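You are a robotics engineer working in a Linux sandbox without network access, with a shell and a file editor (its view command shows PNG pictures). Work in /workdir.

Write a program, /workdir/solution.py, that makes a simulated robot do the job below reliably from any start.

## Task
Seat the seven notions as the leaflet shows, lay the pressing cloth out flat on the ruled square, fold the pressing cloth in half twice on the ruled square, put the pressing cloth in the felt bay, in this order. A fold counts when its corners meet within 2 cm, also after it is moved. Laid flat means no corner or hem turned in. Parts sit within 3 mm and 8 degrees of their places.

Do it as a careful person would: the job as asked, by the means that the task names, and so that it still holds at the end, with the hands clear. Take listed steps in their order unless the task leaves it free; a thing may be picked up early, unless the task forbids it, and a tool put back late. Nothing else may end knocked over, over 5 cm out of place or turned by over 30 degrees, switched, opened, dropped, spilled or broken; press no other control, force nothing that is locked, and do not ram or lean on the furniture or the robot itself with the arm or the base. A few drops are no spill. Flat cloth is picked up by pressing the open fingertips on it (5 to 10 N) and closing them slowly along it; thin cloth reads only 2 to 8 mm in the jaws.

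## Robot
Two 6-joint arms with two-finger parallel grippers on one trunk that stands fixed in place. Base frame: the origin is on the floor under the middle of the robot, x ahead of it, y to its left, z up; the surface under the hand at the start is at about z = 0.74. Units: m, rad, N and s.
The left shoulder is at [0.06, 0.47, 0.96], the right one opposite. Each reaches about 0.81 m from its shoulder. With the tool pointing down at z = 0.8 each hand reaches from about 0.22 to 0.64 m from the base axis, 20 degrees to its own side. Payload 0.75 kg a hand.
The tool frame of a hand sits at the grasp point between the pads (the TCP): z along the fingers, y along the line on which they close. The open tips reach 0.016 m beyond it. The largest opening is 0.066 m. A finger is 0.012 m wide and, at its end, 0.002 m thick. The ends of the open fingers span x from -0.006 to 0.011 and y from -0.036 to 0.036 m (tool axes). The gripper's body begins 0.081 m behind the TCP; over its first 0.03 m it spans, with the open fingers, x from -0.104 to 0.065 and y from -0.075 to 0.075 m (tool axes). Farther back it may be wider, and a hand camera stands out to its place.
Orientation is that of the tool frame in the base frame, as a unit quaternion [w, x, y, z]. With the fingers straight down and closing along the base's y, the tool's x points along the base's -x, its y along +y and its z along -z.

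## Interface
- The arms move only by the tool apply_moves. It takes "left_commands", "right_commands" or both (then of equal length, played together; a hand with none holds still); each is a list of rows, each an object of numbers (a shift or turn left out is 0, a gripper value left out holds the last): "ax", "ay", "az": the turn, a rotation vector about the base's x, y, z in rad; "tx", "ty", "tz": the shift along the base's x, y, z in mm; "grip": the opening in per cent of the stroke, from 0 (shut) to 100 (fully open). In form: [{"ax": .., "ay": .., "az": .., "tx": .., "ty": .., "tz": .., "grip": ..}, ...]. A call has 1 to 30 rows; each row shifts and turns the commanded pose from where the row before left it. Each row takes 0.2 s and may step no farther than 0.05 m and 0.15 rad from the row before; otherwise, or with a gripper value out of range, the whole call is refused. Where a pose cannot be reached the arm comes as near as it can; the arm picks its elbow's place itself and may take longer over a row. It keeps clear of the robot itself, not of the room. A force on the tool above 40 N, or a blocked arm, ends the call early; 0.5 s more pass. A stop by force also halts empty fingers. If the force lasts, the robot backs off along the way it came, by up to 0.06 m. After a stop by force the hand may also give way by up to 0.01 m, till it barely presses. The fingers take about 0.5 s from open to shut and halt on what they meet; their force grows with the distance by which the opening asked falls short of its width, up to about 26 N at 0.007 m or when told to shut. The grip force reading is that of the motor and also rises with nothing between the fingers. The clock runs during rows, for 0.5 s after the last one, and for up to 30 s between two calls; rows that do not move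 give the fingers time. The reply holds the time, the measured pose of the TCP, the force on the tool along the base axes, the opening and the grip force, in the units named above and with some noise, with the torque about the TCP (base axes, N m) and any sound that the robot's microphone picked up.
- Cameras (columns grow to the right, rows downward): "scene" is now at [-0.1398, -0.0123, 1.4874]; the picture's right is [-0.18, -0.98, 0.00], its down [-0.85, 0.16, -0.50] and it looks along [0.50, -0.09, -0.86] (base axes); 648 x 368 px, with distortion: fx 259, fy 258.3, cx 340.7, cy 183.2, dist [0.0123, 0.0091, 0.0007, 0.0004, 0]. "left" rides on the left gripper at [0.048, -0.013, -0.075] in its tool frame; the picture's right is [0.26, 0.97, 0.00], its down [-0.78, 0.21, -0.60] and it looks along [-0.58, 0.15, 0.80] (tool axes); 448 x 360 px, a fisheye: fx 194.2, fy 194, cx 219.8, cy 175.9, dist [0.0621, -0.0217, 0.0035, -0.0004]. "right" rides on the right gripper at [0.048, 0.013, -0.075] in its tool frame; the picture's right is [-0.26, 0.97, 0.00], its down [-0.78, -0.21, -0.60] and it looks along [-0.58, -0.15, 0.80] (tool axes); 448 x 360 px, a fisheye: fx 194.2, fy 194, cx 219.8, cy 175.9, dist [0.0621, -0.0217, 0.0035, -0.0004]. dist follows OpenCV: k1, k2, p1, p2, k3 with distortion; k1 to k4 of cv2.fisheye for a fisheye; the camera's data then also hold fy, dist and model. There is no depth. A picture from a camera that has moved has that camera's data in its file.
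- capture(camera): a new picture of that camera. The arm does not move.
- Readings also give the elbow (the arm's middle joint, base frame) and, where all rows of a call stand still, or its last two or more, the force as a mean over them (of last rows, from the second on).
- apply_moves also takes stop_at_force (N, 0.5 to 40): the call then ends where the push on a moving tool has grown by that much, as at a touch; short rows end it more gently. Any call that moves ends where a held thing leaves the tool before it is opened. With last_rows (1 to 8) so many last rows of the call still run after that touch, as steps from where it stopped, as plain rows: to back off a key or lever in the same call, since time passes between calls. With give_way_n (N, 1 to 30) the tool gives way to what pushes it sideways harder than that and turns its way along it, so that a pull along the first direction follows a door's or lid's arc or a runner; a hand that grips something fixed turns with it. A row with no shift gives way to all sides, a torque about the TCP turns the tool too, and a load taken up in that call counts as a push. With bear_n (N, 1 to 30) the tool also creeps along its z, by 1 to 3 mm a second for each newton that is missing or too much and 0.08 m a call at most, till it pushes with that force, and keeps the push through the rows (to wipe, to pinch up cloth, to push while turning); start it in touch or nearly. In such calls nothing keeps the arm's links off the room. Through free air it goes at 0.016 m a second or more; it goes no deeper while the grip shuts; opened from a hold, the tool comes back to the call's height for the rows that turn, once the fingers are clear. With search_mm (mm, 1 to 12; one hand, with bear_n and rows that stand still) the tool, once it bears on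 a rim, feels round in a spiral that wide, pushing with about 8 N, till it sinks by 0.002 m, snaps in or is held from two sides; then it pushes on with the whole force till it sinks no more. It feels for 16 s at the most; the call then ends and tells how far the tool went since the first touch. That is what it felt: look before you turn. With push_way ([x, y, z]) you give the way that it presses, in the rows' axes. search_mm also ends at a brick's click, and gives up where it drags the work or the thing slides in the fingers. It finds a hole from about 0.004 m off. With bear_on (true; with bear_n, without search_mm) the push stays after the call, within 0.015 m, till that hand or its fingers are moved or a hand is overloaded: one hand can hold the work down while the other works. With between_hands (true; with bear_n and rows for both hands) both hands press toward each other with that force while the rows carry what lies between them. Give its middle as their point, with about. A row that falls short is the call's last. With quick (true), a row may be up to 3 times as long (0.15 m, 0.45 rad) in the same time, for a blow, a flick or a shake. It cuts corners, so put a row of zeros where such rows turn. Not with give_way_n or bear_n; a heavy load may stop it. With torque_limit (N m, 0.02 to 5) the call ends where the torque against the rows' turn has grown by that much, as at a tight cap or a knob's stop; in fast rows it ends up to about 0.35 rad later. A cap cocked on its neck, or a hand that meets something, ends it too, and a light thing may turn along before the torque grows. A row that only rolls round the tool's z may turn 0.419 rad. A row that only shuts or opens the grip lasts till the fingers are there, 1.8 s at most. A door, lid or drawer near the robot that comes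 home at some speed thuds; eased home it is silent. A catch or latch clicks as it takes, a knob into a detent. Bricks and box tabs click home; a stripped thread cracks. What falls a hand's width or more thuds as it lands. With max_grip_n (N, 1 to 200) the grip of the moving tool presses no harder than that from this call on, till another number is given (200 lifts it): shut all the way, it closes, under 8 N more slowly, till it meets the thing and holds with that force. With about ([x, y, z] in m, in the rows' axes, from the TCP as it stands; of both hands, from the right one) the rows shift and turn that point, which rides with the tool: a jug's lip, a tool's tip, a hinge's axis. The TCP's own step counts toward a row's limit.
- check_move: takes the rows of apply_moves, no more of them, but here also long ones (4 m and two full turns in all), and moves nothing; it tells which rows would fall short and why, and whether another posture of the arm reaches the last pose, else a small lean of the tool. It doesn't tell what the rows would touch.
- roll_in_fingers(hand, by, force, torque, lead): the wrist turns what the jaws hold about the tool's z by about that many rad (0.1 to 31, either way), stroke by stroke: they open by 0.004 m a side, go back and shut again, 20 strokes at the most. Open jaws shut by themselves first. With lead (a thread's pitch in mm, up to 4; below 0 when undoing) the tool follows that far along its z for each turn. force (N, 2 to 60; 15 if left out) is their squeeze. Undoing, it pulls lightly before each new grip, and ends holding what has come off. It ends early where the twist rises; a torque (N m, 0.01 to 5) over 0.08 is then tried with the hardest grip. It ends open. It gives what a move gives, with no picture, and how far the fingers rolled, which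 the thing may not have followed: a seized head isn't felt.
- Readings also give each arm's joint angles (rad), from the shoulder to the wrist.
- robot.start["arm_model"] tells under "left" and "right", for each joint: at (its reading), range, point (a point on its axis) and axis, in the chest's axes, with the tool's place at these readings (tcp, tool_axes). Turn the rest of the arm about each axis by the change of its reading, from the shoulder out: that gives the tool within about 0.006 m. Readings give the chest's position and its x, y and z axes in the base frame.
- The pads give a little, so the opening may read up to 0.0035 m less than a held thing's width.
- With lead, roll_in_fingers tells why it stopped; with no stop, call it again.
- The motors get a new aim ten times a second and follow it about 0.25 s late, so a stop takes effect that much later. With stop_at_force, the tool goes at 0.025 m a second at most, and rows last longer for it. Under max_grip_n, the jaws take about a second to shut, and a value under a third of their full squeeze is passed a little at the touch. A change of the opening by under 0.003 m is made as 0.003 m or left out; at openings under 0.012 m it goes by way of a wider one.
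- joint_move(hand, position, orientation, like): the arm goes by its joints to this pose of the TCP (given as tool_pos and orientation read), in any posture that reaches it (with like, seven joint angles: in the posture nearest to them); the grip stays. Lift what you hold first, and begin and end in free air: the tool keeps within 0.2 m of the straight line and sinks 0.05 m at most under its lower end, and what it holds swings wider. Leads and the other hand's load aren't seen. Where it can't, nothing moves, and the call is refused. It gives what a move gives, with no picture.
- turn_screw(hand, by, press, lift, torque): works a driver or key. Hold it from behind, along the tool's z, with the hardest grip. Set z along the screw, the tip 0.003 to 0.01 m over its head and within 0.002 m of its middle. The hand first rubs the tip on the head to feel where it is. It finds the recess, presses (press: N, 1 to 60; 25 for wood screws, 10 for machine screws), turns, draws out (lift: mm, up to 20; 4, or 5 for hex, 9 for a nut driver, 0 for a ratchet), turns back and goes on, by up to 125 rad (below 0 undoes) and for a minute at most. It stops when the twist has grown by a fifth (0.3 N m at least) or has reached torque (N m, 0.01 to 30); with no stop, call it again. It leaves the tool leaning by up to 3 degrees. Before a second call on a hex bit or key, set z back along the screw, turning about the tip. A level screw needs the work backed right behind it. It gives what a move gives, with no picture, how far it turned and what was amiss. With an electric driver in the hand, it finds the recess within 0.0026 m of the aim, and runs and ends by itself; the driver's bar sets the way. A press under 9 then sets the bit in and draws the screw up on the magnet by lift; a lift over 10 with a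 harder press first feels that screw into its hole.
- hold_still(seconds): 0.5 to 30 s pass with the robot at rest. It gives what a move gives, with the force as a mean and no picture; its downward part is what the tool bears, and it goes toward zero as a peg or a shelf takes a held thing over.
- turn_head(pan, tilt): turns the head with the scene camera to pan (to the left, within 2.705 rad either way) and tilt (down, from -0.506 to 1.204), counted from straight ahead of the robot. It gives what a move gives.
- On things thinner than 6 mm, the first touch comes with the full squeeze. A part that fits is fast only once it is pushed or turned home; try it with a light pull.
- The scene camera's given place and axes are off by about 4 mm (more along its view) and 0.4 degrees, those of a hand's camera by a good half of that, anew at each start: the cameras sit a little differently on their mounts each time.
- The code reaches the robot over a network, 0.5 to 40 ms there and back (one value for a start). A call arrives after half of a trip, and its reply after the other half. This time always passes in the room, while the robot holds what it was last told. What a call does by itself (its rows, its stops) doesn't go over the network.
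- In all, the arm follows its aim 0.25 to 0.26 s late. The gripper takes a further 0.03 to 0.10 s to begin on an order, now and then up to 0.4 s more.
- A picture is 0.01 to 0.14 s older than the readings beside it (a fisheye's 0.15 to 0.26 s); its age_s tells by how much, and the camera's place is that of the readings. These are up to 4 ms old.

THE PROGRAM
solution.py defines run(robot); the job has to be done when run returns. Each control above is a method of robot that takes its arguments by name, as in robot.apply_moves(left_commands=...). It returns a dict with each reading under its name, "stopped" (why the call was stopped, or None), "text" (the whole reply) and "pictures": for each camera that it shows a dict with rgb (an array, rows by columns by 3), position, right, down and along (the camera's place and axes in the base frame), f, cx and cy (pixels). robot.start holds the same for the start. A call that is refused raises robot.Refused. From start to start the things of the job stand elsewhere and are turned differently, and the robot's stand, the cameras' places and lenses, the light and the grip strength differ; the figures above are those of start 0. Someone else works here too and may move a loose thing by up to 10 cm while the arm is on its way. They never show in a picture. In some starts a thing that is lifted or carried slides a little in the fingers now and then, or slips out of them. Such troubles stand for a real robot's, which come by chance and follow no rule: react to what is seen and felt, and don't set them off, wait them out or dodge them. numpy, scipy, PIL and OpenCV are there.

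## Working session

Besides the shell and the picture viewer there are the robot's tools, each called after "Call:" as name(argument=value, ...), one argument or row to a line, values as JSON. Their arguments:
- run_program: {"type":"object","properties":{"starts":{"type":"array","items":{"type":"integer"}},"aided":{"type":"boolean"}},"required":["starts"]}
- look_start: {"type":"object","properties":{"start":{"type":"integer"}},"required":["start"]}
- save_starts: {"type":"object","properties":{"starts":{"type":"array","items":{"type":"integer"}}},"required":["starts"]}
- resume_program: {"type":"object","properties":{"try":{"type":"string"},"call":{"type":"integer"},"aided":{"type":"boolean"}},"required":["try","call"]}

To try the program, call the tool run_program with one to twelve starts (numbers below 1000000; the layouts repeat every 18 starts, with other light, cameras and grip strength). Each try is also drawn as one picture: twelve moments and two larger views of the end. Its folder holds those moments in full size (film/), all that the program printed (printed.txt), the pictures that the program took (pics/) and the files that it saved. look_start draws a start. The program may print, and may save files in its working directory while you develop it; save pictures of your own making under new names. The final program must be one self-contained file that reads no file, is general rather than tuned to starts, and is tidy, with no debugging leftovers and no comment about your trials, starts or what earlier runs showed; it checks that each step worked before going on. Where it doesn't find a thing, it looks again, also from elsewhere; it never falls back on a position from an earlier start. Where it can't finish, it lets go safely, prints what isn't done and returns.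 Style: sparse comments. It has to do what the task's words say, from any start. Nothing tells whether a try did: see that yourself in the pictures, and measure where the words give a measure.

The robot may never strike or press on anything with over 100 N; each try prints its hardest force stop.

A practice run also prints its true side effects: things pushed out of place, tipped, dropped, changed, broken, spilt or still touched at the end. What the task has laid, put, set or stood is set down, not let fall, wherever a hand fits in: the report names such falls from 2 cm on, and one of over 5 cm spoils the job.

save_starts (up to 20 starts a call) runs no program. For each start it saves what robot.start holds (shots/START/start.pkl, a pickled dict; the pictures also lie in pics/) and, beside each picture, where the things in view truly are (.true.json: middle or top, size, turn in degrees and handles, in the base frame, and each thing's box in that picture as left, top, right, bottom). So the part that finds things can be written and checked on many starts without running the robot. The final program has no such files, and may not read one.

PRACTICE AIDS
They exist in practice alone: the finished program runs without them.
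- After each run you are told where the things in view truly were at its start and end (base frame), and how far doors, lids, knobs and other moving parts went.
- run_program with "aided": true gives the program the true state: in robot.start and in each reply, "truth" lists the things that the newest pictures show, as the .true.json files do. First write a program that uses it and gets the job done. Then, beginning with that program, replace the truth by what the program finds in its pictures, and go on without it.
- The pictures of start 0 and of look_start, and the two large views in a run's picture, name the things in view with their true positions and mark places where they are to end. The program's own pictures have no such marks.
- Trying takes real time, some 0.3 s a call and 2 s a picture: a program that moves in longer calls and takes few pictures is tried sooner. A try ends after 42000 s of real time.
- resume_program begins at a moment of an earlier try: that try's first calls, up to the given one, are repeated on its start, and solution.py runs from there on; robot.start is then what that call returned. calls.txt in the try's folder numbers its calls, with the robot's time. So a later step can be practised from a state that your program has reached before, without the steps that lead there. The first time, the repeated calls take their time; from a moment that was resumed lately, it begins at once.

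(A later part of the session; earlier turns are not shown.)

Call:
resume_program(
  try="140_start11",
  call=611,
  aided=true,
)

```text
start 11: the program ran to its end; ended at 1357 s after 244 calls; force stops 0; side effects: none; picture: runs/164_start11/film.png
truly, at the start (base frame, m): blue cotton reel middle [0.467, 0.17, 0.764], turned -87.0 degrees; red cotton reel middle [0.444, 0.344, 0.764], turned 172.0 degrees; black cotton reel middle [0.424, 0.225, 0.764], turned -81.0 degrees; tailors thimble middle [0.491, 0.253, 0.755], turned -68.0 degrees; round tape measure middle [0.346, 0.37, 0.755], turned 33.0 degrees; little pincushion middle [0.398, 0.175, 0.763], turned 92.0 degrees; chalk pen middle [0.521, 0.198, 0.772], turned 148.0 degrees; pressing cloth middle [0.62, 0.341, 0.756], its own corners [[0.573, 0.446, 0.741], [0.56, 0.3, 0.74], [0.678, 0.287, 0.741], [0.689, 0.436, 0.741]], 30% lying open; ruled square top [0.5, -0.08, 0.74], turned -90.0 degrees; felt bay top [0.575, -0.415, 0.748], turned -90.0 degrees; pink notions tray middle [0.412, 0.264, 0.746], turned -87.0 degrees
truly, at the end (base frame, m): blue cotton reel middle [0.418, -0.325, 0.768], turned -159.0 degrees; red cotton reel middle [0.417, -0.385, 0.768], turned 36.0 degrees; black cotton reel middle [0.418, -0.445, 0.768], turned -145.0 degrees; tailors thimble middle [0.417, -0.506, 0.759], turned 178.0 degrees; round tape measure middle [0.359, -0.335, 0.759], turned -92.0 degrees; little pincushion middle [0.358, -0.42, 0.767], turned 28.0 degrees; chalk pen middle [0.358, -0.5, 0.78], turned 57.0 degrees; pressing cloth middle [0.5, -0.026, 0.743], its own corners [[0.629, -0.13, 0.747], [0.644, -0.12, 0.741], [0.361, -0.08, 0.747], [0.352, -0.062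, 0.742]], 52% lying open; ruled square top [0.5, -0.08, 0.74], turned -90.0 degrees; felt bay top [0.571, -0.415, 0.748], turned -90.0 degrees; wooden fitting tray middle [0.506, -0.415, 0.758], turned -90.0 degrees; pink notions tray middle [0.412, 0.264, 0.746], turned -87.0 degrees
[021] moved [ 1  0 19 19.] w [2.8, 0.9] over [[-30, 16, -8], [-29, -3, -8]]
[025] moved [-1 -2 12 14.] w [2.8, 1.5] over [[-41, 3, -10], [-38, -4, -10]]
[021] moved [-0 -0 16 11.] w [1.9, 1.9] over [[-30, 1, -2], [-19, -12, 9]]
[025] moved [-1 -2 24 29.] w [2.2, 2.5] over [[-34, -16, -3], [-30, -29, 8]]
[023] moved [-2 -1 16 25.] w [7.7, 0.9] over [[-33, -7, 2], [-27, 11, -7]]
244 end [[129,-50,7],[144,-40,1],[-139,0,7],[-148,18,2]] top 20 w [16.1, 0.0] gap [19, 20]
```

```bash
cd /workdir; ls runs | tail -3; python3 hw2.py 163,164 0.05 5 200
```

```text
162_start11
163_start1
164_start11
```

View /workdir/view/a.png

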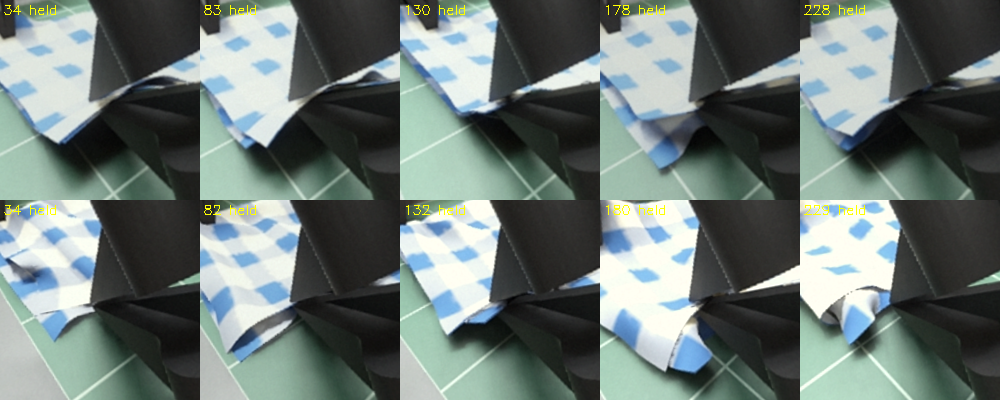

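```bash
cd /workdir; for d in runs/16[0-4]* runs/15[89]* runs/140*; do echo $d $(stat -c %y $d/film.png | cut -c1-19) $(stat -c %w $d | cut -c1-19); done; nproc; uptime; cat runs/140_start1/calls.txt | tail -2 | cut -c1-200
```

```text
runs/160_start11 1970-01-01 00:00:00 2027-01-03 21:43:34
runs/161_start7 1970-01-01 00:00:00 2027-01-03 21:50:58
runs/162_start11 1970-01-01 00:00:00 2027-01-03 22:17:51
runs/163_start1 1970-01-01 00:00:00 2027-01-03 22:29:14
runs/164_start11 1970-01-01 00:00:00 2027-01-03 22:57:24
runs/158_start1 1970-01-01 00:00:00 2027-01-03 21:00:30
runs/159_start11 1970-01-01 00:00:00 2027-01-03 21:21:06
runs/140_start0 1970-01-01 00:00:00 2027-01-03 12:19:27
runs/140_start1 1970-01-01 00:00:00 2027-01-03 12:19:27
runs/140_start11 1970-01-01 00:00:00 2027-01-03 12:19:27
runs/140_start16 1970-01-01 00:00:00 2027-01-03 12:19:27
runs/140_start4 1970-01-01 00:00:00 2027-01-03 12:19:27
runs/140_start7 1970-01-01 00:00:00 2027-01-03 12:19:27
2
 23:13:14 up 11:55,  0 users,  load average: 0.00, 0.01, 0.00
674 1059.1 s hold_still
675 1059.1 s capture
```

```bash
cd /workdir; cat dev.py | head -60; grep -n "choose_pair\|lay_out\|== call" runs/144*/log.txt | cut -c1-170; cat > st.py <<'EOF'
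from dev import *
# st.py RUN[,RUN..] tagprefix cols px : top views of the kept scene pictures with that tag, true corners marked
ims=[]; px=int(sys.argv[4]) if len(sys.argv)>4 else 200
for r in sys.argv[1].split(','):
    r,*calls=r.split(':')
    for v in views(r):
        if v.fisheye or not v.tag.startswith(sys.argv[2]) or (calls and str(v.call) not in calls[0].split('+')): continue
        plan=Plan(v.mat.p[0]+np.array([-0.24,0.24]),v.mat.p[1]+np.array([-0.24,0.24]),0.48/px,TABLE+0.003)
        im=np.ascontiguousarray(np.clip(plan.draw(v),0,255).astype(np.uint8))
        if 'pressing cloth' in v.truth:
            C=np.array(v.truth['pressing cloth']['own_corners'])+v.mat.p-v.truth['ruled square']['top']
            for k,c in enumerate(plan.index(C)): cv2.circle(im,tuple(int(x) for x in c.round()),3,[(255,0,0),(255,160,0)][k%2],1)
        ims.append(label(np.ascontiguousarray(im[::-1,::-1]),f'{r[-3:]} {v.call}'))
show('a',montage(ims,int(sys.argv[3]),1.0))
EOF
python3 st.py 144,143,140_start4 'state' 6 200
```

```text
import glob, pickle, json, sys
def source(parts=None):
    return "\n\n".join(open(f).read() for f in sorted(glob.glob('/workdir/src/*.py')) if parts is None or f.split('/')[-1][0] in parts)
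exec(compile(source(),'merged','exec'))
open('/workdir/view/merged.py','w').write(source())
from mont import montage
np.set_printoptions(precision=4,suppress=True,linewidth=170)
def loadpic(f):
    p=json.load(open(f[:-4]+'.json')); p['rgb']=cv2.imread(f)[:,:,::-1].copy(); return p
def show(f,rgb): cv2.imwrite('/workdir/view/'+f+'.png',np.ascontiguousarray(np.clip(rgb,0,255).astype(np.uint8)[:,:,::-1]))
def truth(s):
    t={}
    for c in ['scene','left','right']:
        for th in json.load(open(f'/workdir/shots/{s}/pics/000_{c}.true.json'))['things']: t[th['name']]=th
    return t
def shot(s): return pickle.load(open(f'/workdir/shots/{s}/start.pkl','rb'))
def qR(q): return Rotation.from_quat([q[1],q[2],q[3],q[0]]).as_matrix()
def big(rgb,S): return cv2.resize(np.clip(rgb,0,255).astype(np.uint8),None,fx=S,fy=S,interpolation=cv2.INTER_CUBIC)
def dots(im,uv,S,col=(255,0,0),r=1):
    for u in np.reshape(uv,(-1,2)):
        if np.all(abs(u)<5000): cv2.circle(im,tuple((((u+0.5)*S-0.5)*16).astype(int)),int(r*16),col,-1,cv2.LINE_AA,4)
def views(run):
    L,S=pickle.load(open((glob.glob(f'/workdir/runs/{run}/log.pkl')+glob.glob(f'/workdir/runs/{run}*/log.pkl'))[0],'rb')); out=[]
    for d in L:
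        v=View.__new__(View); v.opening=OPENING; v.rgb=cv2.imdecode(np.frombuffer(d['jpg'],np.uint8),1).astype(np.float32)/d.get('scale',1); v.pose=Pose(d['p'],d['R'])
        for k in d:
            if k not in ('p','R','jpg'): setattr(v,k,d[k])
        if 'mount' in d: v.mount=Pose(*d['mount'])
        v.mat=Pose(*d['mat']) if d.get('mat') else Pose(*S[max(S)]['mat']) if S else None
        out.append(v)
    return out
def topview(v,xs,ys,cell,z=TABLE): return Plan(xs,ys,cell,z).draw(v)[::-1,::-1].copy()
def label(im,t):
    im=np.ascontiguousarray(np.clip(im,0,255).astype(np.uint8)); cv2.putText(im,str(t),(3,14),0,0.45,(255,255,0),1); return im
def upright(v): return v.rgb[::-1,::-1] if v.fisheye else v.rgb
def zoom(v,c,half=0.04,n=240):
    z=unit(c-v.pose.p); x=unit(np.cross(z,UP)); y=np.cross(z,x)
    g=np.linspace(-half,half,n); pts=c+g[None,:,None]*x+g[:,None,None]*y
    return np.clip(cv2.remap(v.rgb,v.project(pts).astype(np.float32),None,cv2.INTER_CUBIC),0,255).astype(np.uint8), pts
def tpos(v,n,key='centre'): return np.array(v.truth[n][key])+v.mat.p-v.truth['ruled square']['top']
NAMES=['blue cotton reel','red cotton reel','black cotton reel','tailors thimble','round tape measure','little pincushion','chalk pen']
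3:13 choose_pair ([([-165, 161], (0, 0), 1.1), ([116, -18], (0, 0), 1.1)], array([0., 0., 0.])) [0.0, 0.0]
7:39 lay_out True [1.5, 2.2]
9:== call 54 t 892.2 flat
13:66 choose_pair ([([66, 191], (0, 0), 1.1), ([98, -134], (0, 0), 1.1)], array([-0.03, -0.03,  0.  ])) [0.0, 0.0]
15:77 choose_pair ([([4, 176], (0, 0), 1.1), ([98, -132], (0, 0), 1.1)], array([0., 0., 0.])) [0.0, 0.0]
19:102 lay_out True [2.2, 2.2]
21:== call 115 t 1022.7 flat
25:126 choose_pair ([([46, 167], (0, 0), 1.1), ([98, -158], (0, 0), 1.1)], array([0., 0., 0.])) [0.0, 0.0]
29:154 lay_out True [2.2, 1.5]
31:== call 169 t 1127.3 flat
35:180 choose_pair ([([77, 189], (0, 0), 1.1), ([66, -154], (0, 0), 1.1)], array([0., 0., 0.])) [0.0, 0.0]
40:== call 194 t 1181.0 hang
```

View /workdir/view/a.png

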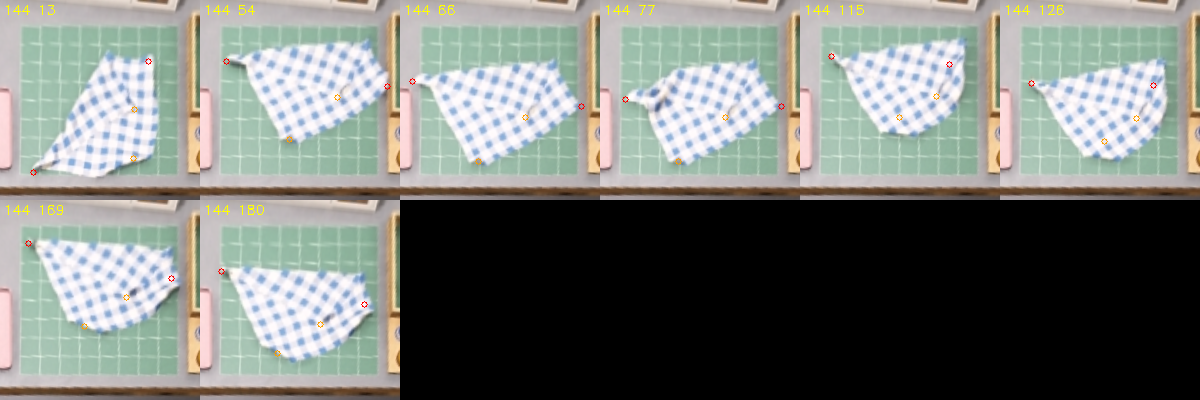

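```bash
cd /workdir; cat > t_cand.py <<'EOF'
from dev import *
for r in sys.argv[1].split(','):
  for v in views(r):
    if v.fisheye or not v.tag.startswith('state'): continue
    c=ClothMap(v,v.mat); T=tpos(v,'pressing cloth','own_corners')
    out=[]
    for k in c.corners():
        d=length(c.plan.points-k.p)
        fill=[round(float(c.mask[(d>a)&(d<b)].mean()*360)) for a,b in ((0.015,0.03),(0.04,0.06))]
        out.append(((1e3*v.mat.local(k.p)[:2]).round().astype(int).tolist(),round(float(k.misfit),2),fill,int(1e3*length((T-k.p)[:,:2]).min())))
    print(r,v.call,round(c.area/0.09,2),out)
EOF
python3 t_cand.py 144,140_start4,140_start0,140_start1,140_start7,140_start11,140_start16 | cut -c1-330 | awk '$3<0.9'
```

```text
144 13 0.63 [([111, -132], 0.44, [78, 78], 23), ([116, -18], 1.1, [108, 106], 101), ([-165, 161], 1.1, [67, 61], 11)]
144 54 0.67 [([-96, 48], 1.01, [111, 121], 25), ([-11, -198], 1.1, [117, 114], 44), ([115, -196], 1.1, [120, 117], 83), ([146, -167], 1.1, [91, 121], 122), ([102, 172], 1.1, [63, 43], 11)]
144 66 0.7 [([-38, -198], 1.1, [114, 96], 20), ([-13, -213], 1.1, [115, 87], 17), ([100, -132], 1.1, [97, 105], 133), ([66, 191], 1.1, [75, 60], 28)]
144 77 0.65 [([-39, -198], 1.1, [108, 99], 21), ([98, -134], 1.1, [99, 106], 131), ([4, 176], 1.1, [83, 55], 4)]
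144 115 0.58 [([144, -158], 1.1, [102, 88], 70), ([110, 164], 1.1, [52, 48], 6)]
144 126 0.6 [([98, -158], 1.1, [97, 87], 69), ([46, 167], 1.1, [63, 49], 8)]
144 169 0.63 [([91, -198], 1.1, [120, 129], 47), ([129, -174], 1.1, [82, 113], 79), ([142, 157], 1.1, [88, 77], 16)]
144 180 0.64 [([-23, -181], 1.1, [107, 111], 26), ([68, -153], 1.1, [96, 100], 79), ([77, 189], 1.1, [50, 59], 9)]
140_start0 621 0.51 [([17, 156], 0.29, [86, 85], 6), ([-117, -163], 0.33, [92, 88], 139), ([-138, 146], 0.38, [93, 91], 146), ([30, -144], 0.38, [86, 88], 7)]
140_start0 633 0.52 [([-137, 110], 0.42, [99, 93], 144), ([177, -29], 0.74, [88, 91], 5), ([-123, -38], 0.98, [101, 93], 3), ([179, 99], 1.1, [120, 112], 124)]
140_start0 655 0.51 [([155, 125], 0.3, [92, 88], 147), ([-150, 109], 0.43, [100, 91], 146), ([173, -23], 0.6, [79, 78], 12), ([-134, -42], 0.61, [95, 92], 4)]
140_start0 677 0.51 [([-146, -43], 0.29, [96, 94], 4), ([137, 130], 0.3, [90, 89], 147), ([155, -18], 0.34, [81, 82], 8), ([-165, 107], 0.55, [104, 96], 145)]
140_start0 697 0.53 [([128, 119], 0.22, [91, 91], 144), ([144, -28], 0.32, [83, 83], 8), ([-161, -48], 0.44, [98, 93], 4), ([-185, 37], 1.1, [145, 168], 83), ([-184, 116], 1.1, [81, 92], 160)]
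140_start1 596 0.5 [([-136, 139], 0.26, [90, 93], 141), ([24, -150], 0.33, [87, 87], 4), ([9, 154], 0.34, [88, 84], 2), ([-122, -165], 0.43, [95, 86], 142)]
140_start1 608 0.5 [([-140, 112], 0.21, [96, 88], 147), ([166, 112], 0.26, [89, 89], 141), ([-130, -38], 0.29, [95, 89], 1), ([178, -34], 0.61, [87, 82], 9)]
140_start1 632 0.49 [([150, 114], 0.24, [81, 86], 139), ([154, -34], 0.29, [90, 85], 4), ([-141, -34], 0.31, [98, 93], 2), ([-148, 114], 0.31, [96, 92], 145)]
140_start1 653 0.5 [([139, 118], 0.23, [86, 88], 139), ([-166, 113], 0.29, [99, 92], 145), ([-154, -35], 0.33, [99, 93], 3), ([143, -30], 0.34, [91, 84], 4)]
140_start1 675 0.53 [([126, 115], 0.28, [85, 88], 137), ([130, -31], 0.36, [96, 88], 5), ([-170, -32], 0.54, [132, 110], 3), ([-181, -25], 1.1, [126, 104], 12), ([-174, -2], 1.1, [231, 145], 27), ([-185, 132], 1.1, [82, 86], 161)]
140_start7 617 0.51 [([18, 144], 0.29, [86, 81], 8), ([-130, -175], 0.32, [93, 87], 144), ([18, -157], 0.32, [92, 94], 4), ([-134, 135], 0.4, [95, 93], 142)]
140_start7 628 0.51 [([158, 120], 0.25, [88, 88], 145), ([-147, 113], 0.29, [99, 90], 148), ([-134, -38], 0.32, [92, 91], 2), ([178, -29], 0.66, [70, 72], 13)]
140_start7 651 0.5 [([-160, 115], 0.26, [95, 87], 147), ([145, 115], 0.28, [83, 88], 141), ([154, -33], 0.29, [80, 80], 7), ([-134, -33], 1.1, [108, 111], 0)]
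140_start7 672 0.51 [([136, 112], 0.3, [83, 88], 141), ([140, -36], 0.32, [81, 81], 8), ([-147, -33], 0.61, [108, 111], 2), ([-180, 48], 1.1, [152, 165], 82), ([-180, 128], 1.1, [75, 83], 160)]
140_start7 692 0.53 [([130, -44], 0.27, [83, 85], 7), ([132, 107], 0.42, [76, 85], 140), ([-158, -31], 0.6, [108, 120], 2), ([-182, 137], 1.1, [77, 83], 164)]
140_start11 599 0.51 [([16, 131], 0.2, [78, 80], 3), ([-136, 132], 0.22, [94, 92], 142), ([3, -170], 0.33, [87, 91], 8), ([-148, -176], 0.33, [93, 91], 140)]
140_start11 611 0.51 [([-159, -37], 0.16, [90, 89], 3), ([141, 118], 0.24, [86, 87], 146), ([148, -34], 0.25, [78, 78], 7), ([-185, 109], 1.1, [64, 81], 144)]
140_start11 662 0.27 [([-23, -33], 0.72, [103, 94], 118), ([-44, 127], 0.95, [97, 98], 190), ([117, -21], 1.1, [88, 81], 14), ([131, 93], 1.1, [105, 109], 101)]
```

```bash
cd /workdir; cat > e77.py <<'EOF'
def body(robot):
    rig,L,R=resume(robot)
    for i,(w,load,inset) in enumerate(Q):
        cloth=survey(rig); c=cloth.sheet(); k=c[1+i%2]
        pose=pinch_pose(R,at_height(k.p+inset*k.inward,TABLE),bearing(k.inward),w,surroundings(rig))
        hover(rig,{R:pose})
        if i<2: look_on_mat(rig,R)
        gather(rig,{R:pose},w,load,0.004); w0=R.width
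        rig.move({R:R.pose.shifted(UP*0.05+0.01*k.inward)},0.008); keep('held',rig.look(R),spot=tip_of(R)-UP*0.01)
        tell(f'{w} {load} w0 {1e3*w0:.1f}')
        rig.move({R:pose.shifted(UP*0.003)},0.008); rig.let_go([R],w+0.005); lift(rig,R)
    survey(rig); tell('end')
EOF
./p.sh e77.py 140 'Q=[(0.016,6,0.025),(0.02,6,0.025),(0.024,6,0.025),(0.028,6,0.025),(0.024,3,0.025),(0.034,3,0.025)]'
```

```text
(no output)
```

Call:
resume_program(
  try="140_start11",
  call=611,
  aided=true,
)

```text
start 11: the program ran to its end; ended at 993 s after 21 calls; force stops 0; side effects: none; picture: runs/165_start11/film.png
truly, at the start (base frame, m): blue cotton reel middle [0.467, 0.17, 0.764], turned -87.0 degrees; red cotton reel middle [0.444, 0.344, 0.764], turned 172.0 degrees; black cotton reel middle [0.424, 0.225, 0.764], turned -81.0 degrees; tailors thimble middle [0.491, 0.253, 0.755], turned -68.0 degrees; round tape measure middle [0.346, 0.37, 0.755], turned 33.0 degrees; little pincushion middle [0.398, 0.175, 0.763], turned 92.0 degrees; chalk pen middle [0.521, 0.198, 0.772], turned 148.0 degrees; pressing cloth middle [0.62, 0.341, 0.756], its own corners [[0.573, 0.446, 0.741], [0.56, 0.3, 0.74], [0.678, 0.287, 0.741], [0.689, 0.436, 0.741]], 30% lying open; ruled square top [0.5, -0.08, 0.74], turned -90.0 degrees; felt bay top [0.575, -0.415, 0.748], turned -90.0 degrees; pink notions tray middle [0.412, 0.264, 0.746], turned -87.0 degrees
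truly, at the end (base frame, m): blue cotton reel middle [0.418, -0.325, 0.768], turned -159.0 degrees; red cotton reel middle [0.417, -0.385, 0.768], turned 36.0 degrees; black cotton reel middle [0.418, -0.445, 0.768], turned -145.0 degrees; tailors thimble middle [0.417, -0.506, 0.759], turned 178.0 degrees; round tape measure middle [0.359, -0.335, 0.759], turned -92.0 degrees; little pincushion middle [0.358, -0.42, 0.767], turned 28.0 degrees; chalk pen middle [0.358, -0.5, 0.78], turned 57.0 degrees; pressing cloth middle [0.482, -0.042, 0.742], its own corners [[0.636, -0.117, 0.746], [0.637, -0.109, 0.741], [0.341, -0.115, 0.741], [0.339, -0.114, 0.742]], 52% lying open; ruled square top [0.5, -0.08, 0.74], turned -90.0 degrees; felt bay top [0.571, -0.415, 0.748], turned -90.0 degrees; wooden fitting tray middle [0.506, -0.415, 0.758], turned -90.0 degrees; pink notions tray middle [0.412, 0.264, 0.746], turned -87.0 degrees
15 0.016 6 w0 0.0 [[136,-37,6],[137,-29,1],[-158,-35,2],[-159,-36,4]] top 13 w [0.0, 0.0] gap [9, 2]
Traceback (most recent call last):
  File "solution.py", line 2403, in devrun
    try: body(SPY)
         ~~~~^^^^^
  File "solution.py", line 2543, in body
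    hover(rig,{R:pose})
    ~~~~~^^^^^^^^^^^^^^
  File "solution.py", line 1665, in hover
    spot = pose.shifted(UP * 0.075)
           ^^^^^^^^^^^^
AttributeError: 'NoneType' object has no attribute 'shifted'
```

```bash
cd /workdir; python3 hw2.py 165 0.06 6 180
```

```text
(no output)
```

View /workdir/view/a.png

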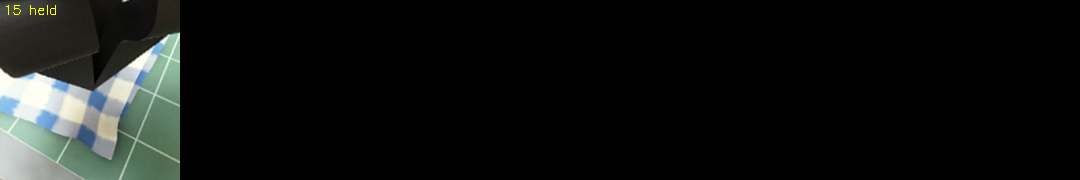

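```bash
cd /workdir; cat > e77.py <<'EOF'
def body(robot):
    rig,L,R=resume(robot)
    cloth=survey(rig); c=cloth.sheet(); k=c[1]; ahead=lengthwise(c); left=np.cross(UP,ahead)
    for i,(w,load,x,y,ang) in enumerate(Q):
        pose=pinch_pose(R,at_height(k.p+x*ahead+y*left,TABLE),ang,w,surroundings(rig))
        hover(rig,{R:pose})
        if i<1: look_on_mat(rig,R)
        gather(rig,{R:pose},w,load,0.004); w0=R.width
        rig.move({R:R.pose.shifted(UP*0.035)},0.008); keep('held',rig.look(R),spot=tip_of(R)-UP*0.01)
        tell(f'{w} {load} w0 {1e3*w0:.1f}')
        rig.move({R:pose.shifted(UP*0.003)},0.008); rig.let_go([R],w+0.005); lift(rig,R)
    survey(rig); tell('end')
EOF
./p.sh e77.py 140 'Q=[(0.022,6,0.018,0.018,0.8),(0.022,6,0.09,0.02,0),(0.027,6,0.15,0.025,0),(0.032,6,0.21,0.025,0),(0.032,2.5,0.05,0.09,0),(0.04,2.5,0.13,0.1,0),(0.027,6,0.018,0.018,0.8)]'
```

```text
(no output)
```

Call:
resume_program(
  try="140_start11",
  call=611,
  aided=true,
)

```text
start 11: the program ran to its end; ended at 1121 s after 95 calls; force stops 0; side effects: none; picture: runs/166_start11/film.png
truly, at the start (base frame, m): blue cotton reel middle [0.467, 0.17, 0.764], turned -87.0 degrees; red cotton reel middle [0.444, 0.344, 0.764], turned 172.0 degrees; black cotton reel middle [0.424, 0.225, 0.764], turned -81.0 degrees; tailors thimble middle [0.491, 0.253, 0.755], turned -68.0 degrees; round tape measure middle [0.346, 0.37, 0.755], turned 33.0 degrees; little pincushion middle [0.398, 0.175, 0.763], turned 92.0 degrees; chalk pen middle [0.521, 0.198, 0.772], turned 148.0 degrees; pressing cloth middle [0.62, 0.341, 0.756], its own corners [[0.573, 0.446, 0.741], [0.56, 0.3, 0.74], [0.678, 0.287, 0.741], [0.689, 0.436, 0.741]], 30% lying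 open; ruled square top [0.5, -0.08, 0.74], turned -90.0 degrees; felt bay top [0.575, -0.415, 0.748], turned -90.0 degrees; pink notions tray middle [0.412, 0.264, 0.746], turned -87.0 degrees
truly, at the end (base frame, m): blue cotton reel middle [0.418, -0.325, 0.768], turned -159.0 degrees; red cotton reel middle [0.417, -0.385, 0.768], turned 36.0 degrees; black cotton reel middle [0.418, -0.445, 0.768], turned -145.0 degrees; tailors thimble middle [0.417, -0.506, 0.759], turned 178.0 degrees; round tape measure middle [0.359, -0.335, 0.759], turned -92.0 degrees; little pincushion middle [0.358, -0.42, 0.767], turned 28.0 degrees; chalk pen middle [0.358, -0.5, 0.78], turned 57.0 degrees; pressing cloth middle [0.478, -0.04, 0.744], its own corners [[0.6, -0.123, 0.756], [0.629, -0.108, 0.741], [0.338, -0.112, 0.741], [0.354, -0.112, 0.742]], 50% lying open; ruled square top [0.5, -0.08, 0.74], turned -90.0 degrees; felt bay top [0.571, -0.415, 0.748], turned -90.0 degrees; wooden fitting tray middle [0.506, -0.415, 0.758], turned -90.0 degrees; pink notions tray middle [0.412, 0.264, 0.746], turned -87.0 degrees
14 0.022 6 w0 0.0 [[132,-40,7],[135,-30,1],[-159,-36,1],[-160,-38,4]] top 13 w [0.0, 0.0] gap [12, 3]
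27 0.022 6 w0 0.0 [[132,-40,7],[134,-30,1],[-160,-34,1],[-161,-34,2]] top 13 w [0.0, 0.0] gap [11, 1]
41 0.027 6 w0 1.5 [[132,-42,7],[135,-32,1],[-158,-45,2],[-160,-45,3]] top 13 w [0.0, 0.0] gap [12, 2]
55 0.032 6 w0 1.5 [[84,-49,22],[130,-31,1],[-157,-45,1],[-156,-46,3]] top 48 w [0.0, 1.5] gap [53, 2]
65 0.032 2.5 w0 1.5 [[96,-52,9],[131,-32,1],[-161,-34,1],[-154,-23,2]] top 42 w [0.0, 1.5] gap [41, 13]
78 0.04 2.5 w0 1.9 [[88,-47,8],[129,-28,1],[-163,-33,1],[-150,-32,3]] top 42 w [0.0, 1.9] gap [45, 13]
89 0.027 6 w0 0.0 [[100,-43,16],[129,-28,1],[-162,-32,1],[-145,-32,2]] top 24 w [0.0, 0.0] gap [35, 17]
95 end [[100,-43,16],[129,-28,1],[-162,-32,1],[-146,-32,2]] top 24 w [0.0, 31.9] gap [35, 16]
```

```bash
cd /workdir; python3 hw2.py 166 0.06 7 170
```

```text
(no output)
```

View /workdir/view/a.png

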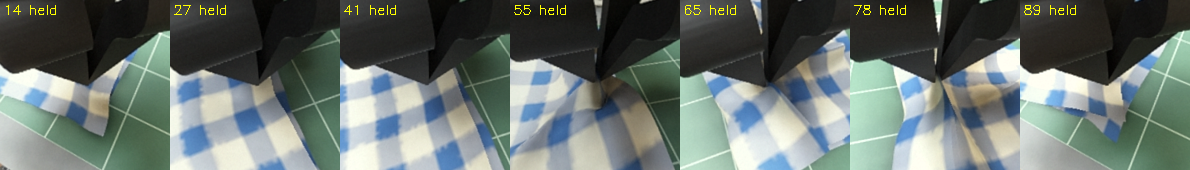

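```bash
cd /workdir; cp -r src bak_src_166; python3 - <<'EOF'
import re
def sub(f,a,b,n=1):
    s=open(f).read(); assert s.count(a)>=1,(f,a); s=s.replace(a,b) if n==0 else s.replace(a,b,n); open(f,'w').write(s)
g='src/g_cloth.py'; h='src/h_fold.py'; d='src/d_cloth_sight.py'; j='src/i_job.py'; b='src/b_robot.py'
sub(b,'''        self.cloth_y, self.free = 0.0, (-1, 1)
''','''        self.cloth_y, self.free = 0.0, (-1, 1)
        self.folded_side = None
''')
sub(d,'''        reach = int(0.02 / self.plan.cell)
''','''        reach = int(0.02 / self.plan.cell)
''')
sub(d,'''            a, b = unit(np.roll(points, reach, 0) - points), unit(np.roll(points, -reach, 0) - points)
''','''            a, b = (unit(unit(np.roll(points, k, 0) - points) + unit(np.roll(points, 2 * k, 0) - points)) for k in (reach, -reach))
''')
sub(d,'''(sharp > -0.55) & inside):
                if near is None or length(points[i] - near) < within:
                    found.append(self.match(points[i], unit(a[i] + b[i])))
''','''(sharp > -0.75) & inside):
                if near is None or length(points[i] - near) < within:
                    found.append(self.match(points[i], unit(a[i] + b[i])))
                    found[-1].misfit += max(0.0, -0.3 - sharp[i])
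''')
sub(g,'''def pinch(rig, poses, width, by=0.02):
    gather(rig, poses, width)
    rig.move({arm: arm.pose.shifted(UP * by) for arm in poses}, 0.008)
    return all(holds_cloth(arm) for arm in poses)
''','''def pinch(rig, poses, width):
    """A narrow, light pinch takes the top layer alone, a wide one takes all that lies under the fingers."""
    gather(rig, poses, width, 130 * width)
    rig.move({arm: arm.pose.shifted(UP * 0.02) for arm in poses}, 0.008)
    return all(holds_cloth(arm) for arm in poses)
''')
sub(g,'''    for pair in itertools.permutations(cloth.corners()[:6], 2):
        a, b = pair
        span = length(a.p - b.p)
        if span < 0.06 or a.p[1] < b.p[1] - 0.04:
            continue
        doubt = a.misfit + b.misfit + (0 if a.next_to(b) and span < CLOTH + 0.015 else 0.7 + 6 * abs(span - 0.27))
''','''    for pair in itertools.permutations(cloth.corners()[:6], 2):
        a, b = pair
        span = length(a.p - b.p)
        if not 0.06 < span < CLOTH + 0.02 or a.p[1] < b.p[1] - 0.04:
            continue
        doubt = a.misfit + b.misfit + (0 if a.next_to(b) else 0.7 + 3 * abs(span - 0.27))
        if rig.folded_side is not None:
            side = unit((a.p + b.p) / 2 - cloth.plan.points[cloth.mask].mean(0))
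            doubt += 4 * abs(span - 0.28) + max(0.0, side @ rig.folded_side) ** 4 + 0.6 * CHANCE.random()
''')
sub(g,''' + 6 * length(shift) + whim * CHANCE.random(), a, b, shift))''',''' + 6 * length(shift), a, b, shift))''')
sub(g,'def choose_pair(rig, cloth, whim):','def choose_pair(rig, cloth):')
sub(g,'''    Neighbouring corners come first; whim adds chance, so that a choice that did not help is not made for ever.
''','''    Neighbouring corners come first. Cloth that has been handled is doubled on the side by which it hung, so that
    side comes last, and chance keeps a choice that did not help from being made for ever.
''')
sub(g,'''def take_corner(rig, arm, corner, solids):
    for _ in range(4):
''','''def take_corner(rig, arm, corner, solids):
    for width in [0.05] * 4 if rig.folded_side is None else (0.035, 0.039, 0.044, 0.05):
''')
sub(g,'''        if pinch(rig, {arm: pose}, 0.05):
            arm.twist''','''        if pinch(rig, {arm: pose}, width):
            arm.twist''')
sub(g,'def hang_and_lay(rig, whim):','def hang_and_lay(rig):')
sub(g,'choose_pair(rig, cloth, whim)','choose_pair(rig, cloth)')
sub(g,'''    if not (take_two_corners(rig, a, b) and lay_out(rig, way)):
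        put_down(rig)
        return False
    spread_pinches(rig, way)
    return True
''','''    done = take_two_corners(rig, a, b) and lay_out(rig, way)
    rig.folded_side = way * rig.mat.R[:, 0]
    if done:
        spread_pinches(rig, way)
    else:
        put_down(rig)
    return done
''')
sub(j,'def spread_and_fold(rig, whim):','def spread_and_fold(rig):')
sub(j,'hang_and_lay(rig, whim)','hang_and_lay(rig)')
sub(j,'for attempt in range(12):','for _ in range(12):')
sub(j,'spread_and_fold(rig, min(0.4 * attempt, 1.2))','spread_and_fold(rig)')
sub(h,'''    crease = Crease(rig, *ends)
''','''    crease = Crease(rig, *ends)
    rig.folded_side = -crease.ahead
''')
sub(h,'''    return draw_along(rig, paths)
''','''    rig.folded_side = rig.mat.R[:, 1]
    return draw_along(rig, paths)
''')
sub(h,'FROM_END = 0.016','FROM_END = 0.017')
sub(h,'''        rig.grip(dict.fromkeys(rig.arms, 0.0))
        return all(map(holds_cloth, rig.arms))

    def landing''','''        rig.grip(dict.fromkeys(rig.arms, 0.0))
        return True

    def is_held(self):
        """Whether each hand has two flat layers, neither fewer nor a bunch."""
        return all(0.0016 < arm.width < 0.004 for arm in self.rig.arms)

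    def give_up(self):
        rig = self.rig
        rig.let_go(rig.arms, 0.016, 2)
        rig.move({arm: [arm.pose.shifted(UP * z - way * out) for out, z in ((0.035, 0.004), (0.04, 0.07))]
                  for arm, way in self.inward.items()}, 0.008)

    def landing''')
sub(h,'''    return page.take(near) and page.turn_onto(page.landing(cloth, near, far))
''','''    if not page.take(near):
        return False
    ends = page.landing(cloth, near, far)
    if page.is_held():
        return page.turn_onto(ends)
    page.give_up()
    return False
''')
s=open('e70.py').read()
s=s.replace("hang_and_lay(rig,min(0.4*(k+Q.get('k',0)),1.2))","hang_and_lay(rig)").replace("spread_and_fold(rig,min(0.4*(k+Q.get('k',0)),1.2))","spread_and_fold(rig)")
s=s.replace("    S=Q.get('first',0)","    if Q.get('k'): rig.folded_side=np.array(Q['k'],float)\n    S=Q.get('first',0)")
s=s.replace("def body(robot):",'''_dt=draw_taut
def peek(rig,cloth,tag):
    c=cloth.sheet(); look_down(rig,c[2].p,lengthwise(c)); LOG[-1]['tag']='held '+tag; LOG[-1]['spot']=c[2].p-0.015*(rig.mat.R[:,0]-rig.mat.R[:,1])
def draw_taut(rig,cloth):
    peek(rig,cloth,'before'); _dt(rig,cloth); peek(rig,cloth,'after')
wrap_fn('landing',lambda *a:keep('held page',RIG.look(RIG.right),spot=tip_of(RIG.right)),Page)
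def body(robot):''')
open('e70.py','w').write(s)
s=open('common.py').read()
s=s.replace("def state(rig):\n    return dict(","def state(rig):\n    return dict(side=None if rig.folded_side is None else rig.folded_side.tolist(),").replace("    global NOTIONS\n    NOTIONS=[]","    if s.get('side'): rig.folded_side=np.array(s['side'])\n    global NOTIONS\n    NOTIONS=[]")
open('common.py','w').write(s)
EOF
./p.sh e70.py '' 'Q=dict(rounds=3,brief=1,cloth=1)'; python3 t_cand.py 144,140_start4,139_start5 | cut -c1-330 | awk '$3<0.9' | head -20
```

```text
144 13 0.63 [([111, -132], 0.42, [78, 78], 23), ([-165, 161], 1.1, [66, 61], 11), ([116, -18], 1.16, [107, 106], 101), ([-138, -126], 1.44, [129, 121], 43)]
144 54 0.67 [([-10, -200], 1.1, [110, 112], 44), ([6, -213], 1.1, [124, 108], 26), ([111, -200], 1.1, [99, 122], 79), ([146, -167], 1.1, [90, 121], 122), ([104, 172], 1.1, [62, 42], 13), ([-96, 48], 1.28, [112, 120], 24), ([-107, 2], 1.53, [126, 131], 24)]
144 66 0.7 [([-16, -201], 0.8, [139, 93], 5), ([100, -132], 1.1, [98, 105], 133), ([64, 191], 1.1, [78, 60], 27), ([-152, 76], 1.34, [117, 121], 25), ([-161, 28], 1.54, [127, 131], 25)]
144 77 0.65 [([-17, -201], 0.84, [142, 93], 5), ([98, -132], 1.1, [102, 108], 132), ([4, 176], 1.1, [83, 55], 4), ([-150, 76], 1.4, [119, 121], 25)]
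144 115 0.58 [([144, -158], 1.1, [102, 88], 70), ([110, 164], 1.1, [52, 48], 6), ([-79, 46], 1.23, [127, 131], 58)]
144 126 0.6 [([98, -158], 1.1, [97, 87], 69), ([46, 167], 1.1, [63, 49], 8), ([-138, 38], 1.28, [125, 132], 61)]
144 169 0.63 [([89, -200], 1.1, [103, 132], 47), ([129, -173], 1.1, [85, 115], 79), ([142, 157], 1.1, [87, 77], 16), ([-51, 77], 1.27, [128, 134], 42)]
144 180 0.64 [([68, -154], 1.1, [95, 100], 79), ([77, 189], 1.1, [50, 60], 9), ([-23, -181], 1.2, [107, 110], 26)]
139_start5 113 0.5 [([-131, 124], 0.19, [91, 92], 139), ([21, 133], 0.32, [80, 75], 4), ([16, -168], 0.37, [93, 90], 5), ([-129, -181], 0.42, [94, 89], 139)]
139_start5 124 0.5 [([163, 114], 0.27, [84, 82], 143), ([-144, 104], 0.31, [96, 90], 145), ([-132, -44], 0.44, [94, 91], 3), ([173, -37], 0.76, [84, 78], 3)]
139_start5 148 0.49 [([146, 119], 0.2, [80, 80], 141), ([153, -30], 0.37, [88, 84], 2), ([-149, 101], 1.01, [106, 102], 142), ([-135, -44], 1.1, [99, 97], 2)]
139_start5 196 0.51 [([14, -165], 0.37, [92, 82], 3), ([160, -169], 0.46, [88, 87], 116), ([183, -85], 1.1, [129, 164], 148), ([182, -9], 1.1, [178, 190], 167), ([180, -5], 1.1, [184, 194], 163), ([185, 150], 1.1, [77, 86], 119), ([59, 130], 1.15, [105, 106], 17)]
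```

```bash
cd /workdir; ./p.sh e70.py '' 'Q=dict(rounds=3,brief=1)'
```

```text
(no output)
```

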